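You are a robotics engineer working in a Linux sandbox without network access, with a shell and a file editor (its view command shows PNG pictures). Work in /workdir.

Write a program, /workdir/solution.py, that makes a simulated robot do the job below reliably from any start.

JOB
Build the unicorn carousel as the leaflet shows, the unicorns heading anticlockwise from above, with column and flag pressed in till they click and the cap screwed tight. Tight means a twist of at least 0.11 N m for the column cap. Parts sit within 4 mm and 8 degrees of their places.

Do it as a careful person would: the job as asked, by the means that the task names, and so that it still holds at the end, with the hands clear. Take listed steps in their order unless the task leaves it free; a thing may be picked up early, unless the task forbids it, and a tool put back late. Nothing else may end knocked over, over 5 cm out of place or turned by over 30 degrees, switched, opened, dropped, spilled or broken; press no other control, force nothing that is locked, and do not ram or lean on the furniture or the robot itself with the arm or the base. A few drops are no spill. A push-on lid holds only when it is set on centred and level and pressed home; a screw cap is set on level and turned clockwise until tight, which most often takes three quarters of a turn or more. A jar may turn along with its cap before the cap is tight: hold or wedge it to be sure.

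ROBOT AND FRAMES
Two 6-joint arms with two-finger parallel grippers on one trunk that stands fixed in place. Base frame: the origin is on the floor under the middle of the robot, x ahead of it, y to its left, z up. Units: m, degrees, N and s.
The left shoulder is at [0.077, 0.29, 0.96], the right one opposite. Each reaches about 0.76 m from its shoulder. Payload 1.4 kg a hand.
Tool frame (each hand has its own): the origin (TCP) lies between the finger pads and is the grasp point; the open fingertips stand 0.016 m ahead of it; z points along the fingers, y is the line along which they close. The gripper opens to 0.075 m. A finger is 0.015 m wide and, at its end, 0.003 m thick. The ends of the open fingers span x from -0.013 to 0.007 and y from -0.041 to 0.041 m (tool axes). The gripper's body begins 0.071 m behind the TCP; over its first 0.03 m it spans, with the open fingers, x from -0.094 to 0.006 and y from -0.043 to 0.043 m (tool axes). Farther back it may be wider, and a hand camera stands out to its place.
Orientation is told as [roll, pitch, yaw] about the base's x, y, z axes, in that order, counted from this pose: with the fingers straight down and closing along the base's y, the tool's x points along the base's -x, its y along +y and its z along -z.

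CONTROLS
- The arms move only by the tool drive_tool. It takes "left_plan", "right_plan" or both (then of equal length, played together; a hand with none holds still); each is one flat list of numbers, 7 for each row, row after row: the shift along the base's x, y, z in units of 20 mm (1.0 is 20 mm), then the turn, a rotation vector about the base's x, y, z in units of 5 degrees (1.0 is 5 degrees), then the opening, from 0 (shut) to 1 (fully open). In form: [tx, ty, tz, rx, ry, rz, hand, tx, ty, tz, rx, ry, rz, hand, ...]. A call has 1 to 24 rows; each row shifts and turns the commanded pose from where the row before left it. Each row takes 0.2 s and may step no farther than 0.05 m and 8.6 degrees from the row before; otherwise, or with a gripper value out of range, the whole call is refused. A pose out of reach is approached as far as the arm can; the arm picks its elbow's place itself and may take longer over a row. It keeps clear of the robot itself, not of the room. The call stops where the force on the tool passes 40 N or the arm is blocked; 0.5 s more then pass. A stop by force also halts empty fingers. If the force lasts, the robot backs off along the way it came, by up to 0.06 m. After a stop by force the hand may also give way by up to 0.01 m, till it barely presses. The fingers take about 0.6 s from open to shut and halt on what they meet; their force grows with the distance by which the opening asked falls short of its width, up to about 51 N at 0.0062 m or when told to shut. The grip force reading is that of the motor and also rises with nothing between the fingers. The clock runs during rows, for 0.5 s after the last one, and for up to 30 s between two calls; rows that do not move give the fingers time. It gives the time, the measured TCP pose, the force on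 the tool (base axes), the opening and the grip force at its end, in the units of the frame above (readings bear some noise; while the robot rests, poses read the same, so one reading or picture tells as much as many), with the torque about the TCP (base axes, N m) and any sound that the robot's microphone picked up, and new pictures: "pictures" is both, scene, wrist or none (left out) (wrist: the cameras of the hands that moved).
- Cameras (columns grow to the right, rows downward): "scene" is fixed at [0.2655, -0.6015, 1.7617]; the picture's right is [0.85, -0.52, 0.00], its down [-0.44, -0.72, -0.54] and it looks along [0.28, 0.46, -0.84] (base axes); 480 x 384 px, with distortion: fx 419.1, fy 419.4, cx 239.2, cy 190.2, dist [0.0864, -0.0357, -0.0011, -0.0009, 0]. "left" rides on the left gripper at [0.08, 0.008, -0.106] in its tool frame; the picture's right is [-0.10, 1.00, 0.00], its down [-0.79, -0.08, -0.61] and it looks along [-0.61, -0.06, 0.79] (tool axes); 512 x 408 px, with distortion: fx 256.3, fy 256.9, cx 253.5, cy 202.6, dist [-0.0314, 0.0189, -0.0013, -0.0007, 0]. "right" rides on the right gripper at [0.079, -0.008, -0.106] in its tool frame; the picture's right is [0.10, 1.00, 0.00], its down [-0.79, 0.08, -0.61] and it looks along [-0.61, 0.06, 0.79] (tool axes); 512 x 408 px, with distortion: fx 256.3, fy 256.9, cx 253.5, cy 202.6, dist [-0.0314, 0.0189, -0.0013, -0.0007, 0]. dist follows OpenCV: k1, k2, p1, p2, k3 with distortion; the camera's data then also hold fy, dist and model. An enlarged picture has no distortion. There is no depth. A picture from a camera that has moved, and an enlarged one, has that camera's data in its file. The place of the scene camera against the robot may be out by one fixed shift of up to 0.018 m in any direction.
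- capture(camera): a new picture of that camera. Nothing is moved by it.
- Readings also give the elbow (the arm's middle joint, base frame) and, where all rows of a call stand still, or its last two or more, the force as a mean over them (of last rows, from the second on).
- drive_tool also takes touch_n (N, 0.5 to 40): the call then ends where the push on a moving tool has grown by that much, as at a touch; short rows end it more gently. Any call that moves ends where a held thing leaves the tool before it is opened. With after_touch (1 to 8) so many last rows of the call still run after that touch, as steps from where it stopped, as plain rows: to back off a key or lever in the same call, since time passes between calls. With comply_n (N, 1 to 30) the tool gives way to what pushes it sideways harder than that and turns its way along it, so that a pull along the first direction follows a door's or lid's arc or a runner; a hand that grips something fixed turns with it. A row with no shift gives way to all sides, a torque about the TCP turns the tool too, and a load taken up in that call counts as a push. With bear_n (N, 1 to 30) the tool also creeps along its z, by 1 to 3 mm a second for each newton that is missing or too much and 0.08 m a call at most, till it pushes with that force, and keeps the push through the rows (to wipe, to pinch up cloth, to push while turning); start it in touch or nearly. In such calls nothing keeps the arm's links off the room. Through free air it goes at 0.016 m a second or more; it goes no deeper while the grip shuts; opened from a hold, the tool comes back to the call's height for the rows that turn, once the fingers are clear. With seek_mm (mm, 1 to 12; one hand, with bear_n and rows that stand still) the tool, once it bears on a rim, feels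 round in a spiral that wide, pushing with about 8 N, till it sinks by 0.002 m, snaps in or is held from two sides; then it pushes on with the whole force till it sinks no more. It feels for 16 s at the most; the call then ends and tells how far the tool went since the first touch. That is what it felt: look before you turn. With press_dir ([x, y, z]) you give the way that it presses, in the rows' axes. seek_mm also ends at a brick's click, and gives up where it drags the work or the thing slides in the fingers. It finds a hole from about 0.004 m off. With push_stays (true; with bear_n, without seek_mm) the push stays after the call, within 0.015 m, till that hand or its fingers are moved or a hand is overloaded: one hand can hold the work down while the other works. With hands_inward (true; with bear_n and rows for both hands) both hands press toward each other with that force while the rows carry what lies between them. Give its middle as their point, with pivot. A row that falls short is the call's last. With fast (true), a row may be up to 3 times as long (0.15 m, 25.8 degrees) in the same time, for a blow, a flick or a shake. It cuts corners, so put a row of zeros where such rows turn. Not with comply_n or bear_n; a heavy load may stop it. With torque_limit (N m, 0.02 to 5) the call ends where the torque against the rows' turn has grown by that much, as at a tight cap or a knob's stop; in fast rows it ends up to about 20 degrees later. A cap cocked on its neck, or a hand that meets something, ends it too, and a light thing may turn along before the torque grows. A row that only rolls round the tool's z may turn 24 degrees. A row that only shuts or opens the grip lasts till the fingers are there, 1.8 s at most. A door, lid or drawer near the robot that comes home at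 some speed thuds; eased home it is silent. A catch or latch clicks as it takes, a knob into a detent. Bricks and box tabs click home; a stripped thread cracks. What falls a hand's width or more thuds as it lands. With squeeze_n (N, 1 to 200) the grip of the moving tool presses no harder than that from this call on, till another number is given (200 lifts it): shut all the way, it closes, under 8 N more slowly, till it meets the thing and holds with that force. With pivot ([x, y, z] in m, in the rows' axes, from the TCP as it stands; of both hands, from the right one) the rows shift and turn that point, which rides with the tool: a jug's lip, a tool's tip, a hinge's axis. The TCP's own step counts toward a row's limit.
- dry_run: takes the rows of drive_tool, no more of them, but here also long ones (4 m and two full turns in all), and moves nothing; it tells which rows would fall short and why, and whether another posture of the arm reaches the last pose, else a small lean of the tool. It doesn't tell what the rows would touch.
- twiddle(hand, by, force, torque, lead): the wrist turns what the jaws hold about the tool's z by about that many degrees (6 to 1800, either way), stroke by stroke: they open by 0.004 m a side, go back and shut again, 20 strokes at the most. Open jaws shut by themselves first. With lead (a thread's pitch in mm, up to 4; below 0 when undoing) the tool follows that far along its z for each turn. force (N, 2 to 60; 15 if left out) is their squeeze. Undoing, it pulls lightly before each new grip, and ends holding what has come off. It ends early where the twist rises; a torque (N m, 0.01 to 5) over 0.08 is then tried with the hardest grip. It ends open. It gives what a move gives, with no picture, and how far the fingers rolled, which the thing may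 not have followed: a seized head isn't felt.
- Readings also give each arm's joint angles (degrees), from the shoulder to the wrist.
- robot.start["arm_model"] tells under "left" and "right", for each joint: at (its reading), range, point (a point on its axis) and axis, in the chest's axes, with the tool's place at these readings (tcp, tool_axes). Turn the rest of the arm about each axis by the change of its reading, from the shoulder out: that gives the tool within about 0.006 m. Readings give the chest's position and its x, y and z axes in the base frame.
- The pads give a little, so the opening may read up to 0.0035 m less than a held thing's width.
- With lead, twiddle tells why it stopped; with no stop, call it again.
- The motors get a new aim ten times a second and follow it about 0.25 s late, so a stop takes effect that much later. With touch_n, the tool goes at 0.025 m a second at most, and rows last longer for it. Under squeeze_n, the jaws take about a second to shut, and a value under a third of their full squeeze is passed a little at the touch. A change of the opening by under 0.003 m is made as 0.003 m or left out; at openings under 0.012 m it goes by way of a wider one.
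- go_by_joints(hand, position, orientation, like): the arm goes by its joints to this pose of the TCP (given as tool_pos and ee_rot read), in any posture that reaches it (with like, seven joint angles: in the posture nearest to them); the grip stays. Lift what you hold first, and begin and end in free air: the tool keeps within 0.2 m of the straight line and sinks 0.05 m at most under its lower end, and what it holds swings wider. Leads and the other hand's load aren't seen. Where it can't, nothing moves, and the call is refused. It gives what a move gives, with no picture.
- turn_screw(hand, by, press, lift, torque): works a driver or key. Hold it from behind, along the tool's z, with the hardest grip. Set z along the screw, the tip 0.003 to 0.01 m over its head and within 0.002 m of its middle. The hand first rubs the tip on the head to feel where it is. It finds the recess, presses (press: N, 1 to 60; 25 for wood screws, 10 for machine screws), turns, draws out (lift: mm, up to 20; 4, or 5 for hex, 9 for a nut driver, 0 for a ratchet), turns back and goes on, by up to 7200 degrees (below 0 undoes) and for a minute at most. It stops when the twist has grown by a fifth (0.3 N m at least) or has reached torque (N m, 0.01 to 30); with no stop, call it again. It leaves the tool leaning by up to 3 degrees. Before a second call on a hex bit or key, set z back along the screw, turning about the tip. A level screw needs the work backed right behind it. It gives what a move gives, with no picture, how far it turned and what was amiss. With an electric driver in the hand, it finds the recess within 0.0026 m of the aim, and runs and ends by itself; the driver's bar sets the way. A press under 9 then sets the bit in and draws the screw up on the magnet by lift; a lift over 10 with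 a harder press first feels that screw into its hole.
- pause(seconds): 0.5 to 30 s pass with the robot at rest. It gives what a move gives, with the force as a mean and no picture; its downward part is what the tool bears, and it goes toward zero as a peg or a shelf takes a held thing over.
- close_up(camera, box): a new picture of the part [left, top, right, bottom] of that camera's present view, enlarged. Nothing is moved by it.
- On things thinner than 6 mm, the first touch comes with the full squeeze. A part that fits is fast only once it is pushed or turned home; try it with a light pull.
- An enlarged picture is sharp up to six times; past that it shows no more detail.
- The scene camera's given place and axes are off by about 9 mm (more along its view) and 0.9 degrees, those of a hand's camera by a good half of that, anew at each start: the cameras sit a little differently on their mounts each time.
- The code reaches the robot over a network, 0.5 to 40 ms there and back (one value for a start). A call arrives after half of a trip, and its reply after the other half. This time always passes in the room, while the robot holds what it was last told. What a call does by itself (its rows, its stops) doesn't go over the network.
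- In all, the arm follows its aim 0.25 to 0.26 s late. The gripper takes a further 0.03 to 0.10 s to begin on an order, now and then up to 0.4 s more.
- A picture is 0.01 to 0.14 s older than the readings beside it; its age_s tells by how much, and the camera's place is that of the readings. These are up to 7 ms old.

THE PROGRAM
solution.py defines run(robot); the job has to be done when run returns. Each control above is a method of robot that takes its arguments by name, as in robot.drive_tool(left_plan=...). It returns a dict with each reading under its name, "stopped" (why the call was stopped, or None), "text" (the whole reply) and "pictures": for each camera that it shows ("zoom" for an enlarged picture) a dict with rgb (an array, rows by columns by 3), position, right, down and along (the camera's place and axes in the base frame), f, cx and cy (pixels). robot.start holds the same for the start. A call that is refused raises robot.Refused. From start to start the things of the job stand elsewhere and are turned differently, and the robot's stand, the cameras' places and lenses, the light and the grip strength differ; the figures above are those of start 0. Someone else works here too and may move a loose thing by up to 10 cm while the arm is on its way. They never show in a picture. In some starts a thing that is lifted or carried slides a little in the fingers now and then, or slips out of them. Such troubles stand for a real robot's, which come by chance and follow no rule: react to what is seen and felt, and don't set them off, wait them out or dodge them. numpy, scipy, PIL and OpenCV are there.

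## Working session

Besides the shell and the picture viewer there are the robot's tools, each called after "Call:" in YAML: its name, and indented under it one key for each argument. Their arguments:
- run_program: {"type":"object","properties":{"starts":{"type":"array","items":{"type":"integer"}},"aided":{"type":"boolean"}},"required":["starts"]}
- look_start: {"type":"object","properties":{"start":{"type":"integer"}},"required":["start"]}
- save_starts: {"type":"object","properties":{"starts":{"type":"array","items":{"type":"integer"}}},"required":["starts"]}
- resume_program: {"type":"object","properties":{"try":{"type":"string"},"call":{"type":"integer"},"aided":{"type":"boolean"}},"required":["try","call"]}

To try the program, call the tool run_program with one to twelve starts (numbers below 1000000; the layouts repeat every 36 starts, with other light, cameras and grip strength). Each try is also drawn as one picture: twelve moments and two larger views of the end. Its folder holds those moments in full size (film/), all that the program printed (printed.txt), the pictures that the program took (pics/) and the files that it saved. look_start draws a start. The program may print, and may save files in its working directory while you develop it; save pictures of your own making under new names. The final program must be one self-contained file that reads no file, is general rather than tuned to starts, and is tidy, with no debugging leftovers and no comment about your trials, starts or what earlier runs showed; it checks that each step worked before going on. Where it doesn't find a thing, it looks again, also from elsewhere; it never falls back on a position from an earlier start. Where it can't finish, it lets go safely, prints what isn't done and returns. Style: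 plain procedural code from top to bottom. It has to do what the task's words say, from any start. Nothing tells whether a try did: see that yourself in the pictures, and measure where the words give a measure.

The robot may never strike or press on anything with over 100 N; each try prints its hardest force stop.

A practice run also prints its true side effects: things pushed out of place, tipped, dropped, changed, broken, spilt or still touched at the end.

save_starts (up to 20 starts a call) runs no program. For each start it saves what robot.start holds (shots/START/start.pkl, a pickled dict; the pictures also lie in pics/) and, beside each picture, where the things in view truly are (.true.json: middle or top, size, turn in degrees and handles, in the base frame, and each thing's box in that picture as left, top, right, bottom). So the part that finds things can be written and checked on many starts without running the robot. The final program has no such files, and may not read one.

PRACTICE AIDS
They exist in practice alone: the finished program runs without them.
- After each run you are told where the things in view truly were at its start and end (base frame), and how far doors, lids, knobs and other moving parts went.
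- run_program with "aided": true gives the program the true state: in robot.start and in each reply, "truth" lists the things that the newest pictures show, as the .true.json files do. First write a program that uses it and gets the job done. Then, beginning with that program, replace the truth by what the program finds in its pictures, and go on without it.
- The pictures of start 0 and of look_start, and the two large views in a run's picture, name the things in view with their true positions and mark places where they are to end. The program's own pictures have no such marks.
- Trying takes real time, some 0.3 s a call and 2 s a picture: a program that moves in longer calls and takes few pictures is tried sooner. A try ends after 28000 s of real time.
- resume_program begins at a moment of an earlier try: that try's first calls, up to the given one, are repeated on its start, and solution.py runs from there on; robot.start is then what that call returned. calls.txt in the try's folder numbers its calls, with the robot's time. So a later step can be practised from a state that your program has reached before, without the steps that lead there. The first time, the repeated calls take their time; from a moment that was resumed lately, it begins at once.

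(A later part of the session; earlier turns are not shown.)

View /tmp/a.png

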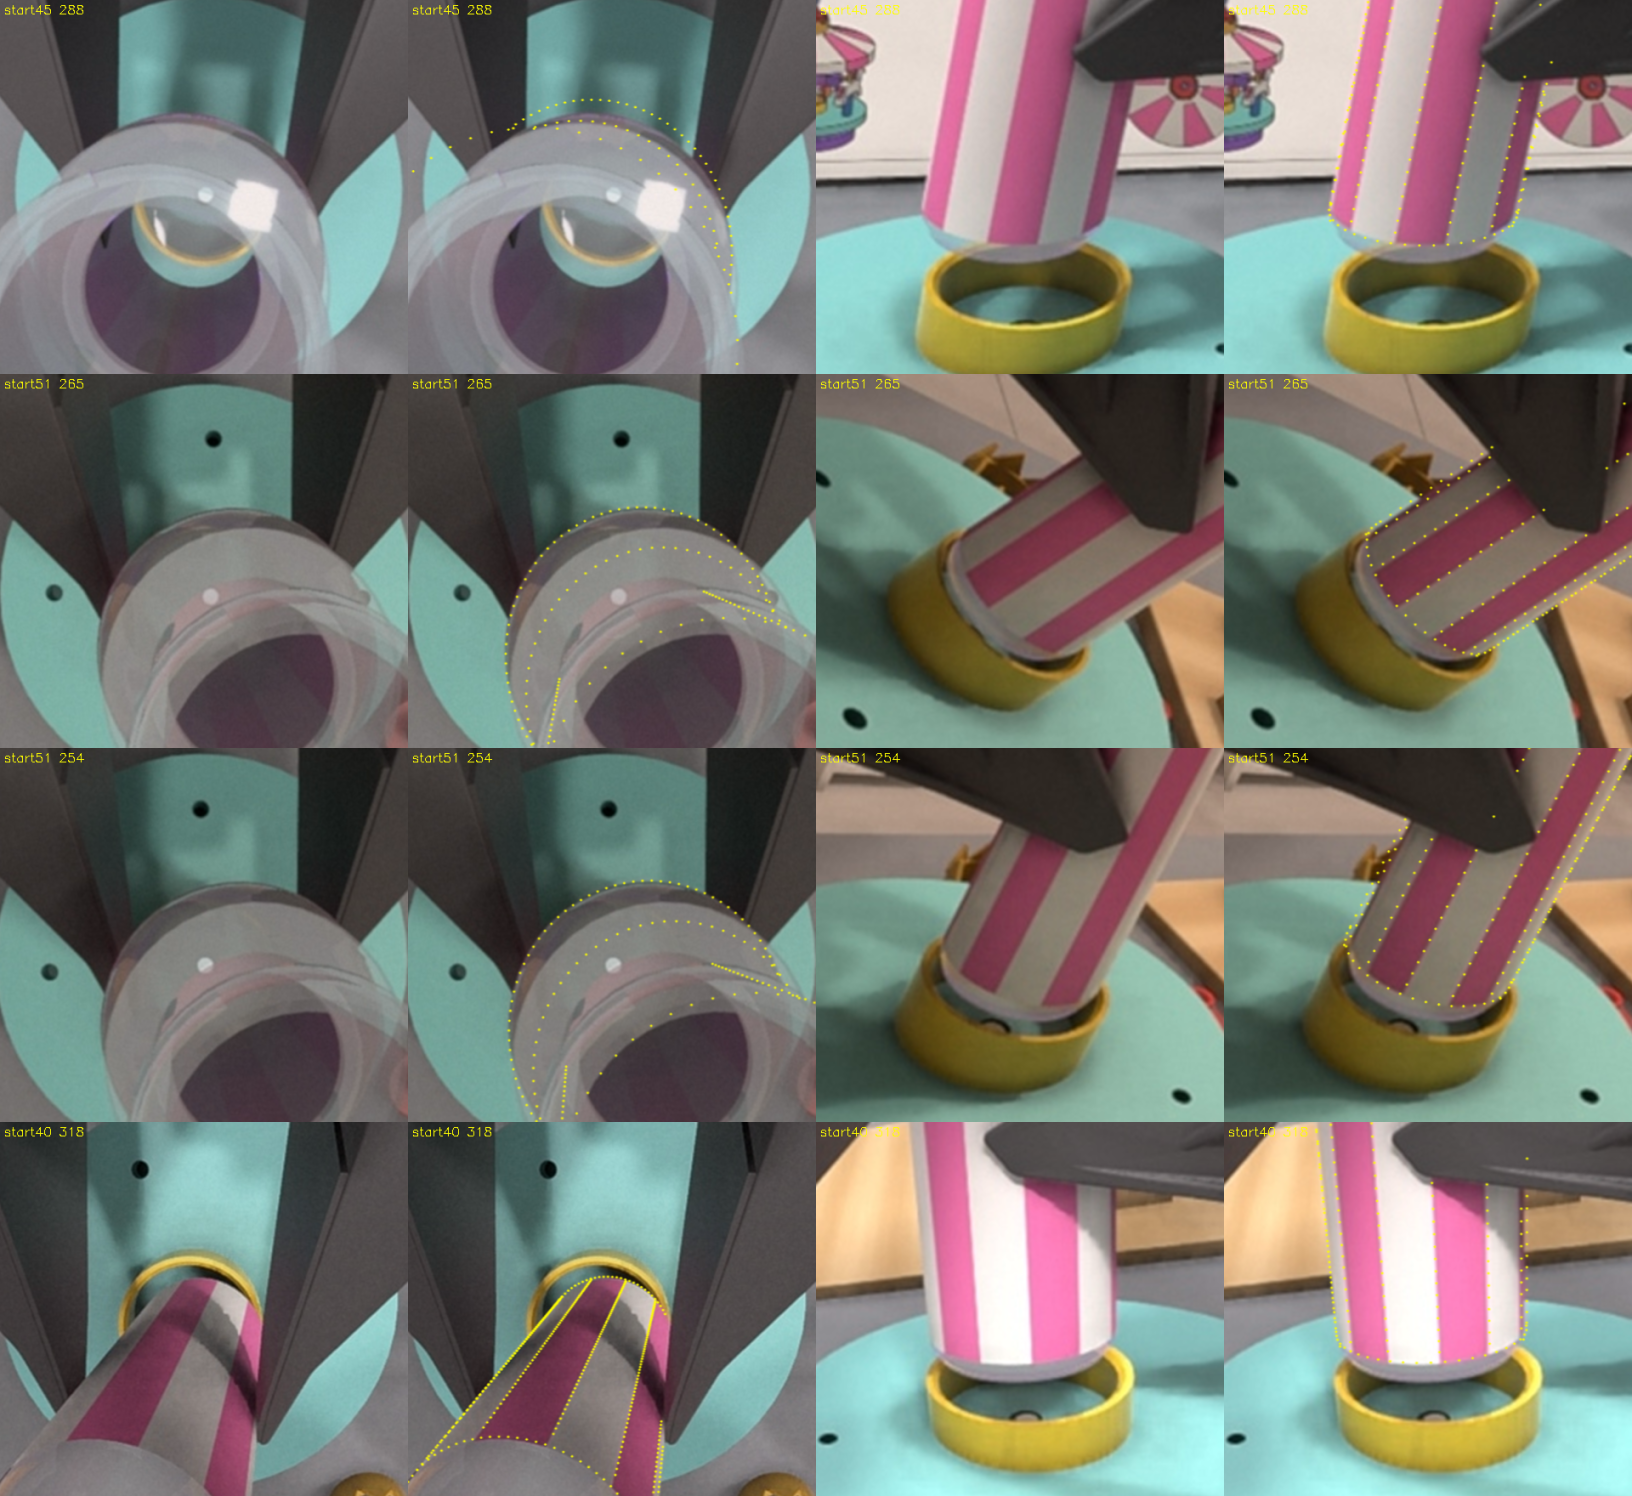

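```bash
cd /workdir; ls; wc -l src/*.py; ls runs | tail -12
```

```text
build.py
dev
lg
mont.py
pics
py
runs
shots
solution.py
src
start0
   118 src/10_poses.py
   116 src/20_arm.py
   186 src/30_motion.py
   109 src/40_shapes.py
   174 src/45_parts.py
   168 src/50_room.py
   307 src/60_vision.py
   164 src/65_views.py
   384 src/70_search.py
   302 src/75_plans.py
   671 src/80_handling.py
   250 src/85_turning.py
   105 src/87_headings.py
   321 src/90_steps.py
    47 src/99_run.py
  3422 total
071_start38
071_start46
071_start47
071_start50
071_start51
071_start54
072_start38
072_start40
072_start45
072_start46
072_start51
072_start54
```

```bash
cd /workdir; cat src/75_plans.py
```

```text
# ------------------------------------------------------------------------------ planning grasps

LIFT = 0.045


def is_round(kind):
    return kind != "flag" and "unicorn" not in kind


def grasps(kind, count):
    """Random poses of the hand in a part's frame, and a cost for how little of it the pads hold."""
    _, low, high, _, *sides = HOLDS[kind]
    around = RANDOM.choice(sides[0], count) if sides else RANDOM.uniform(0, 360, count)
    aside, depth = RANDOM.uniform(-3, 8, count), RANDOM.triangular(-13, -13, 6, count)
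    poses = (shift(z=RANDOM.uniform(low, high, count) * MM)
             @ hand_pose(around * DEG, RANDOM.uniform(-180, 180, count) * DEG)
             @ shift(aside * MM, 0, depth * MM))
    axis = lattice([0], [0], np.linspace(low, high, 25)) * MM
    x, _, z = np.moveaxis(carry(inv(poses), axis) / MM, -1, 0)
    held = ((x < 6) & (z < 15) & (z > -12) & (x > z - 19) & (x > -16)).mean(1) * (high - low)
    return poses, 3 * np.maximum(1 - held / min(high - low, 16), 0) ** 2 + 9 * (held < 4)


def upward(arm, tools, heights):
    """The postures for each tool pose, raised by each of the heights."""
    return solve_joints(arm["root"], shift(z=np.asarray(heights)) @ tools[:, None])


def awkwardness(joints):
    """A cost for joints near their ends and for a stretched elbow, which is hard to steer."""
    spare = leeway(joints)
    return np.where(spare > 0, np.exp(-abs(spare) / (6 * DEG))
                    + np.exp((48 * DEG - joints[..., 2]) / (14 * DEG)), np.inf)


def strain(arm, tools, rise):
    """A quick cost for tool poses that are reached from above: joint ranges, slope and table."""
    corners = [(7, 0, 16), (-4, 0, 16), (-92, 0, -60), (-44, 0, -190), (87, 0, -115)]
    heights = carry(tools, np.array(corners) * MM)[..., 2] - TABLE
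    good = (heights > np.array([0, 0, 15, 35, 28]) * MM).all(1)
    costs = np.full(len(tools), np.inf)
    costs[good] = awkwardness(upward(arm, tools[good], (0, rise))).max(1)
    return costs + 4 * tools[:, 2, 1] ** 2


def crowding(arm, joints, opening, obstacles):
    """A cost for coming near things; the fingertips may come very near to what things lie on."""
    spheres = arm_balls(arm, joints, opening)
    spheres[..., 2 * len(FINGER):, 3] += 3 * MM
    flat = [thing for thing in obstacles if thing["kind"].endswith("board")]
    others = [thing for thing in obstacles if not thing["kind"].endswith("board")]
    below, beside = gaps(spheres, flat), gaps(spheres, others, 0)
    cost = np.exp(-abs(below) / MM) + 2 * np.exp(-abs(beside) / (2.5 * MM))
    return np.where((below > 0) & (beside > 0) & (own_gap(arm, joints) > 0.01), cost, np.inf)


def cheapest(costs, count):
    order = np.argsort(costs)[:count]
    return order[np.isfinite(costs[order])]


def way_out(arm, tool, opening, obstacles):
    """The tool pose to which the open hand best draws back from a grasp, or None.

    There the jaws have nothing between them any more.
    """
    share = np.array([0, 0.35, 0.65, 1])[:, None]
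    steps = unit(share * UP - (1 - share) * tool[:3, 2])[:, None] * np.arange(11)[:, None] * 0.008
    poses = shift(*np.moveaxis(steps, -1, 0)) @ tool
    joints = solve_joints(arm["root"], poses)
    free, shut = [gaps(arm_balls(arm, np.nan_to_num(joints), width), obstacles)
                  for width in (opening, 0)]
    good = (leeway(joints) > -2 * DEG) & (free > np.minimum(free[:, :1], 2 * MM) - MM)
    clear = np.where(np.cumprod(good, 1), np.minimum(free, shut), -1)
    scores = np.minimum(clear, 0.016) - 0.0002 * abs(np.arange(11) - 5)
    scores += 0.5 * np.minimum(free[:, 1:4], 6 * MM).mean(1, keepdims=True)
    best = np.unravel_index(scores.argmax(), scores.shape)
    return poses[best] if clear[best] > 5 * MM else None


def poor_sight(kind, holds):
    """A cost for grasps with which the hand's camera hardly sees the part's mouth or its pole,
    or with which the fingertips would meet the pole first."""
    mount, part = WORLD["arms"][0]["mount"], {"shape": SHAPES[kind], "pose": np.eye(4)}
    cameras, mouth = holds @ mount, FITS[kind].mouth * MM * UP
    _, y, z = carry(inv(cameras), mouth).T
    costs = np.clip(np.arctan2(abs(y), z) / (10 * DEG) - 2.6, 0, 2)
    if kind in STRAWS + UNICORNS:
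        points = mouth - np.arange(0.01, 0.1, 0.01)[:, None] * UP
        hand = moved_balls(inv(mount), hand_balls(HOLDS[kind][0] * MM)[:IN_VIEW])
        hidden = hidden_by_solids([part], points, cameras[:, :3, 3])
        for column, local in zip(hidden.T, np.swapaxes(carry(inv(cameras), points), 0, 1)):
            column |= hidden_by_balls(hand, local, np.zeros(3))
            column |= (abs(local[:, :2]) > [0.95, 0.75] * local[:, 2:]).any(1)
        x, y, z, r = np.moveaxis(moved_balls(holds @ mount, hand), -1, 0)
        overhang = np.where(np.hypot(x, y) < 0.016, mouth[2] - z + r, 0).max(1)
        costs += 3 * hidden.mean(1) ** 3 + np.clip(overhang / MM, 0, 3)
    return costs


def fitting_grasps(kind):
    """Grasps in which the hand meets the part only with its pads."""
    shape, rounds = SHAPES[kind], 4 if kind == "flag" else 1
    if "grasps" not in shape:
        found = []
        for _ in range(rounds):
            poses, costs = grasps(kind, 12000)
            keep = cheapest(costs + RANDOM.uniform(0, 1.5, len(costs)), 6000)
            free = gaps(moved_balls(poses[keep], hand_balls((HOLDS[kind][0] + 8) * MM)),
                        [{"shape": shape, "pose": np.eye(4)}], -1)
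            good = free > 0.5 * MM
            poses, costs = poses[keep[good]], costs[keep[good]] + np.exp(-free[good] / MM)
            found.append((poses, costs + (poor_sight(kind, poses) if kind in FITS else 0)))
        shape["grasps"] = [np.concatenate(rows) for rows in zip(*found)]
    poses, costs = shape["grasps"]
    if not is_round(kind):
        return poses, costs
    chosen = RANDOM.integers(0, len(poses), 24000)
    return turn(Z, RANDOM.uniform(0, 360, len(chosen)) * DEG) @ poses[chosen], costs[chosen]


def ways_to_take(arm, thing):
    """Grasps by which this arm can lift a part: poses in its frame, openings and costs."""
    holds, costs = fitting_grasps(thing["kind"])
    if is_round(thing["kind"]) and abs(thing["pose"][2, 2]) < 0.5:
        level = bearing(thing["pose"][2, :3]) + RANDOM.choice([-90, 90], len(holds)) * DEG
        holds = turn(Z, RANDOM.normal(level, 4 * DEG) - bearing(holds[:, :3, 1])) @ holds
    tools = thing["pose"] @ holds
    ground = carry(thing["pose"], thing["shape"]["corners"])[:, 2].min()
    tips = carry(tools, np.array([(7, 0, 16), (-7, 0, 16)]) * MM)[..., 2].min(1)
    tools = shift(z=np.clip(ground + 1.2 * MM - tips, 0, 1.8 * MM)) @ tools
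    holds, costs = inv(thing["pose"]) @ tools, costs + strain(arm, tools, LIFT)
    keep = cheapest(costs + RANDOM.uniform(0, 2, len(costs)), 900)
    spare = RANDOM.choice([3 * MM, 5 * MM, 8 * MM, 8 * MM], len(keep))
    openings = np.minimum(HOLDS[thing["kind"]][0] * MM + 2 * spare, JAW)
    costs = costs[keep] + 1.5 * np.exp(-spare / (3 * MM))
    joints = upward(arm, tools[keep], (0, 0.02, LIFT))
    for level in range(3):
        good = np.isfinite(costs)
        crowds = crowding(arm, joints[good, level], openings[good], all_but(thing))
        costs[good] += crowds / (1 + level)
    best = cheapest(costs - RANDOM.exponential(0.5, len(costs)), 500)
    return holds[keep[best]], openings[best], costs[best]


def ways_to_put(arm, kind, holds, costs, goal, obstacles, count=20):
    """Of these grasps and the goal's poses, the pairs that let a part be set down from above.

    Gives the grasp's and the pose's number and the cost; best first.
    """
    if not len(holds) or not len(goal["poses"]):
        return []
    pairs = np.unique(RANDOM.integers(0, [len(holds), len(goal["poses"])], (20000, 2)), axis=0)
    tools = goal["poses"][pairs[:, 1]] @ holds[pairs[:, 0]]
    costs = costs[pairs[:, 0]] + goal["costs"][pairs[:, 1]] + 2 * strain(arm, tools, goal["rise"])
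    keep = np.union1d(*[cheapest(costs - RANDOM.exponential(chance, len(costs)), 400)
                        for chance in (0.3, 1.5)])
    joints = upward(arm, tools[keep], np.linspace(0, goal["rise"], int(goal["rise"] / 0.015) + 2))
    opening, costs = (HOLDS[kind][0] + 6) * MM, costs[keep]
    obstacles = [{**one, "pose": one["pose"] @ inv(one["lean"])} if one is goal.get("carrier")
                 else one for one in obstacles]           # the part will draw its pole upright
    if goal.get("push"):
        give = give_for(arm, joints[:, 0], np.zeros(3), -goal["push"] * UP)
        costs = costs + norm(give, axis=1) / (10 * DEG) + awkwardness(joints[:, 0] + 0.7 * give)
    crowds = crowding(arm, joints[:, 0], opening, obstacles)
    good = cheapest(costs + crowds, 120)
    costs = costs[good] + np.max([crowds[good]] + [
        crowding(arm, joints[good, level], opening, obstacles)
        for level in range(1, joints.shape[1])], axis=0)
    return [(*pairs[keep[good[i]]], costs[i]) for i in cheapest(costs, count)]


def ways_on(arm, goal):
    """The same for the part that a hand holds, with the grasp that it has."""
    thing, holds = arm["held"], inv(arm["grip"])[None]
    return ways_to_put(arm, thing["kind"], holds, np.zeros(1), goal, all_but(thing))


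def goal_for(job):
    """The poses in which a part may be let go, and from how high it comes."""
    way = FITS[job["kind"]]
    yaws = np.zeros(1) if "unicorn" in job["kind"] else np.arange(0, 360, 3.0)
    place = (job["carrier"]["pose"] @ inv(job["carrier"]["lean"]) @ job["seat"]
             @ shift(z=(way.released - way.seated) * MM))
    return {"poses": place @ turn(Z, yaws * DEG), "costs": 0 * yaws, "carrier": job["carrier"],
            "push": 20 * (job["kind"] in CLICKING), "rise": (way.clear - way.released + 14) * MM}


def plan_transfer(thing, goal):
    """The best way to take a part and to set it down at the goal, or None."""
    plans, poses = [], [thing["pose"]]
    if thing["kind"] in REVERSIBLE and lean(thing["pose"]) > 45 * DEG:
        poses.append(thing["pose"] @ shift(z=thing["shape"]["height"]) @ turn(X, np.pi))
    for arm, thing["pose"] in itertools.product(WORLD["arms"], poses):
        holds, openings, costs = ways_to_take(arm, thing)
        for i, j, cost in ways_to_put(arm, thing["kind"], holds, costs, goal, all_but(thing)):
            if way_out(arm, thing["pose"] @ holds[i], openings[i], WORLD["things"]) is not None:
                plans.append({"arm": arm, "source": thing["pose"], "hold": holds[i], "cost": cost,
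                              "opening": openings[i], "target": goal["poses"][j]})
                break
    plan = min(plans, key=lambda plan: plan["cost"], default=None)
    thing["pose"] = plan["source"] if plan else poses[0]
    if plan: say("plan", thing["kind"], plan["arm"]["side"], f"{plan['cost']:.1f}")  #D
    return plan


def free_places(thing, count=1500):
    """Random poses in which a part would rest between or on the boards, clear of everything."""
    shape = thing["shape"]
    boards = np.array([board["pose"][:2, 3] for board in things_of("pole board", "unicorn board")])
    low, high = (boards[:, 0].mean() - 0.14, boards[:, 1].min() - 0.1), boards.max(0) + 0.1
    rests = [rest for rest in shape["rests"] if rest < 100]
    spin = RANDOM.uniform(0, 360, count) * is_round(thing["kind"])
    poses = (shift(*RANDOM.uniform(low, high, (count, 2)).T) @ turn(Z, RANDOM.uniform(0, 7, count))
             @ turn(X, RANDOM.choice(rests, count) * DEG) @ turn(Z, spin * DEG)
             @ shift(*-shape["middle"]))
    corners = carry(poses, shape["corners"])
    ground = ground_under(corners + 0.012 * unit(corners - corners.mean(1, keepdims=True)))
    poses[:, 2, 3] += ground.max(1) - corners[..., 2].min(1) + MM
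    good = (np.ptp(ground, axis=1) == 0) & (corners[..., 0].min(1) > low[0] - 0.02)
    raised = moved_balls(shift(z=0.012) @ poses, shape["balls"])
    flat = [one for one in all_but(thing) if one["kind"].endswith("board")]
    good &= gaps(raised, flat) > 0.008
    return poses[good & (gaps(raised, all_but(thing, *flat), 0) > 0.025)]


def anywhere(places):
    return {"poses": places, "costs": np.zeros(len(places)), "rise": LIFT}


def stopover(thing, goal):
    """As a goal, the places on the table from which a part could best be taken to its goal."""
    places = free_places(thing)
    holds, costs = fitting_grasps(thing["kind"])
    totals = [cost + strain(arm, places @ holds[i], LIFT) for arm in WORLD["arms"] for i, _, cost
              in ways_to_put(arm, thing["kind"], holds, costs, goal, all_but(thing), 120)]
    if not totals:
        raise Trouble(f"the place of the {thing['kind']} cannot be reached")
    return {"poses": places, "costs": np.min(totals, axis=0).clip(None, 6), "rise": LIFT}


def pushes(thing, count=6000):
    """Random ways of the fingertips that push a part to a freer or nearer place, with costs."""
    shape, turns = thing["shape"], turn(Z, RANDOM.uniform(0, 7, count))
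    back, aside = RANDOM.uniform(0, shape["radius"] + 0.02, count), RANDOM.normal(0, 0.2, count)
    starts = middle_of(thing) + (turns @ shift(-back, aside * shape["radius"]))[:, :3, 3]
    ways, lengths = turns[:, :3, 0], RANDOM.uniform(0.025, 0.07, (count, 1))
    tips = np.linspace(starts, starts + ways * lengths, 5, axis=1)
    tips[..., 2] = ground_under(tips).max(1, keepdims=True) + MM
    idle = gaps(np.insert(starts, 3, 0, axis=1)[:, None], [thing], 0).clip(0)[:, None]
    ends = shift(*(ways * (lengths - idle)).T) @ thing["pose"]
    corners = carry(ends, shape["corners"])
    spheres = moved_balls(shift(z=2 * MM) @ ends, shape["balls"])
    middles = corners.mean(1, keepdims=True)
    ground = ground_under(corners + 0.015 * unit(corners - middles))
    reach = norm(middles[..., :2] - [arm["root"][:2, 3] for arm in WORLD["arms"]], axis=-1).min(1)
    loose = [one for one in all_but(thing) if not one["kind"].endswith("board")]
    costs = (3 * (np.ptp(ground, axis=1) > 0) + 5 * np.exp(-gaps(spheres, loose, 0) / 0.015)
             + 8 * abs(reach - 0.4) + 80 * np.maximum(reach - 0.6, 0) + 3 * abs(aside))
    costs[(gaps(spheres, all_but(thing), 0) < -MM) | (lengths - idle < 0.015)[:, 0]] = np.inf
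    return tips, costs


def plan_shove(thing, count=20000):
    """An arm and the tool poses between which its shut fingers push or rake a part.

    Where they cannot get down behind it, they lean on it; how far they then sink is given, too.
    """
    tips, worth = pushes(thing)
    good, best = cheapest(worth + RANDOM.uniform(0, 3, len(worth)), 200), (np.inf, None)
    rises, fingers = np.arange(0, 48, 3) * MM, hand_balls(0.0)[:2 * len(FINGER)]
    for arm in WORLD["arms"] if len(good) else ():
        heading, tilt, roll = RANDOM.uniform((-60, 0, -112), (60, 68, 112), (count, 3)).T * DEG
        hands = (hand_pose(bearing(middle_of(thing) - arm["root"][:3, 3]) + heading, tilt)
                 @ turn(Z, roll) @ shift(-2 * MM, 0, -14 * MM))
        hands[:, 2, 3] -= (carry(hands, fingers[:, :3])[..., 2] - fingers[:, 3]).min(1)
        chosen = RANDOM.choice(good, count)
        tools = shift(*np.moveaxis(tips[chosen], -1, 0)) @ hands[:, None]
        costs = worth[chosen] + 0.5 * strain(arm, shift(z=6 * MM) @ tools[:, 0], LIFT)
        keep = cheapest(costs + RANDOM.uniform(0, 4, count), 400)
        if not len(keep):
            continue
        over = sum(gaps(moved_balls(shift(z=rise) @ tools[keep], fingers), [thing], 0) < MM
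                   for rise in rises) * 3 * MM
        sink = np.minimum(over[:, 0], 9 * MM)
        tools = shift(z=over[:, :1] - sink[:, None] * [0, 1, 1, 1, 1]) @ tools[keep]
        joints = solve_joints(arm["root"], tools)
        costs = (worth[chosen[keep]] + awkwardness(joints).max(1) + 100 * over[:, 0]
                 + 5 * np.exp((over[:, 0] - over.max(1)) / (5 * MM)))
        costs[over.max(1) == 0] = np.inf
        for k in range(5):
            keep = np.isfinite(costs)
            costs[keep] += 0.4 * crowding(arm, joints[keep, k], 0.0, all_but(*[thing][:k]))
        for i in cheapest(costs, 10):
            if costs[i] < best[0] and all(way_out(arm, tool, 0.0, all_but(thing)) is not None
                                          for tool in tools[i, ::4]):
                best = (costs[i], arm, tools[i, 0], tools[i, 4], sink[i])
                _DBG["shove"] = (mm(over[i]), dg(joints[i, 0]))  #D
    if best[1] is None:
        raise Trouble(f"the {thing['kind']} cannot be taken or pushed")
    say("shove", best[1]["side"], f"{best[0]:.1f}", mm(carry(best[2], 14 * MM * UP) - middle_of(thing)), mm(best[3] - best[2])[:3, 3], best[2][:3, 2], *_DBG["shove"])  #D
    return best[1:]
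```

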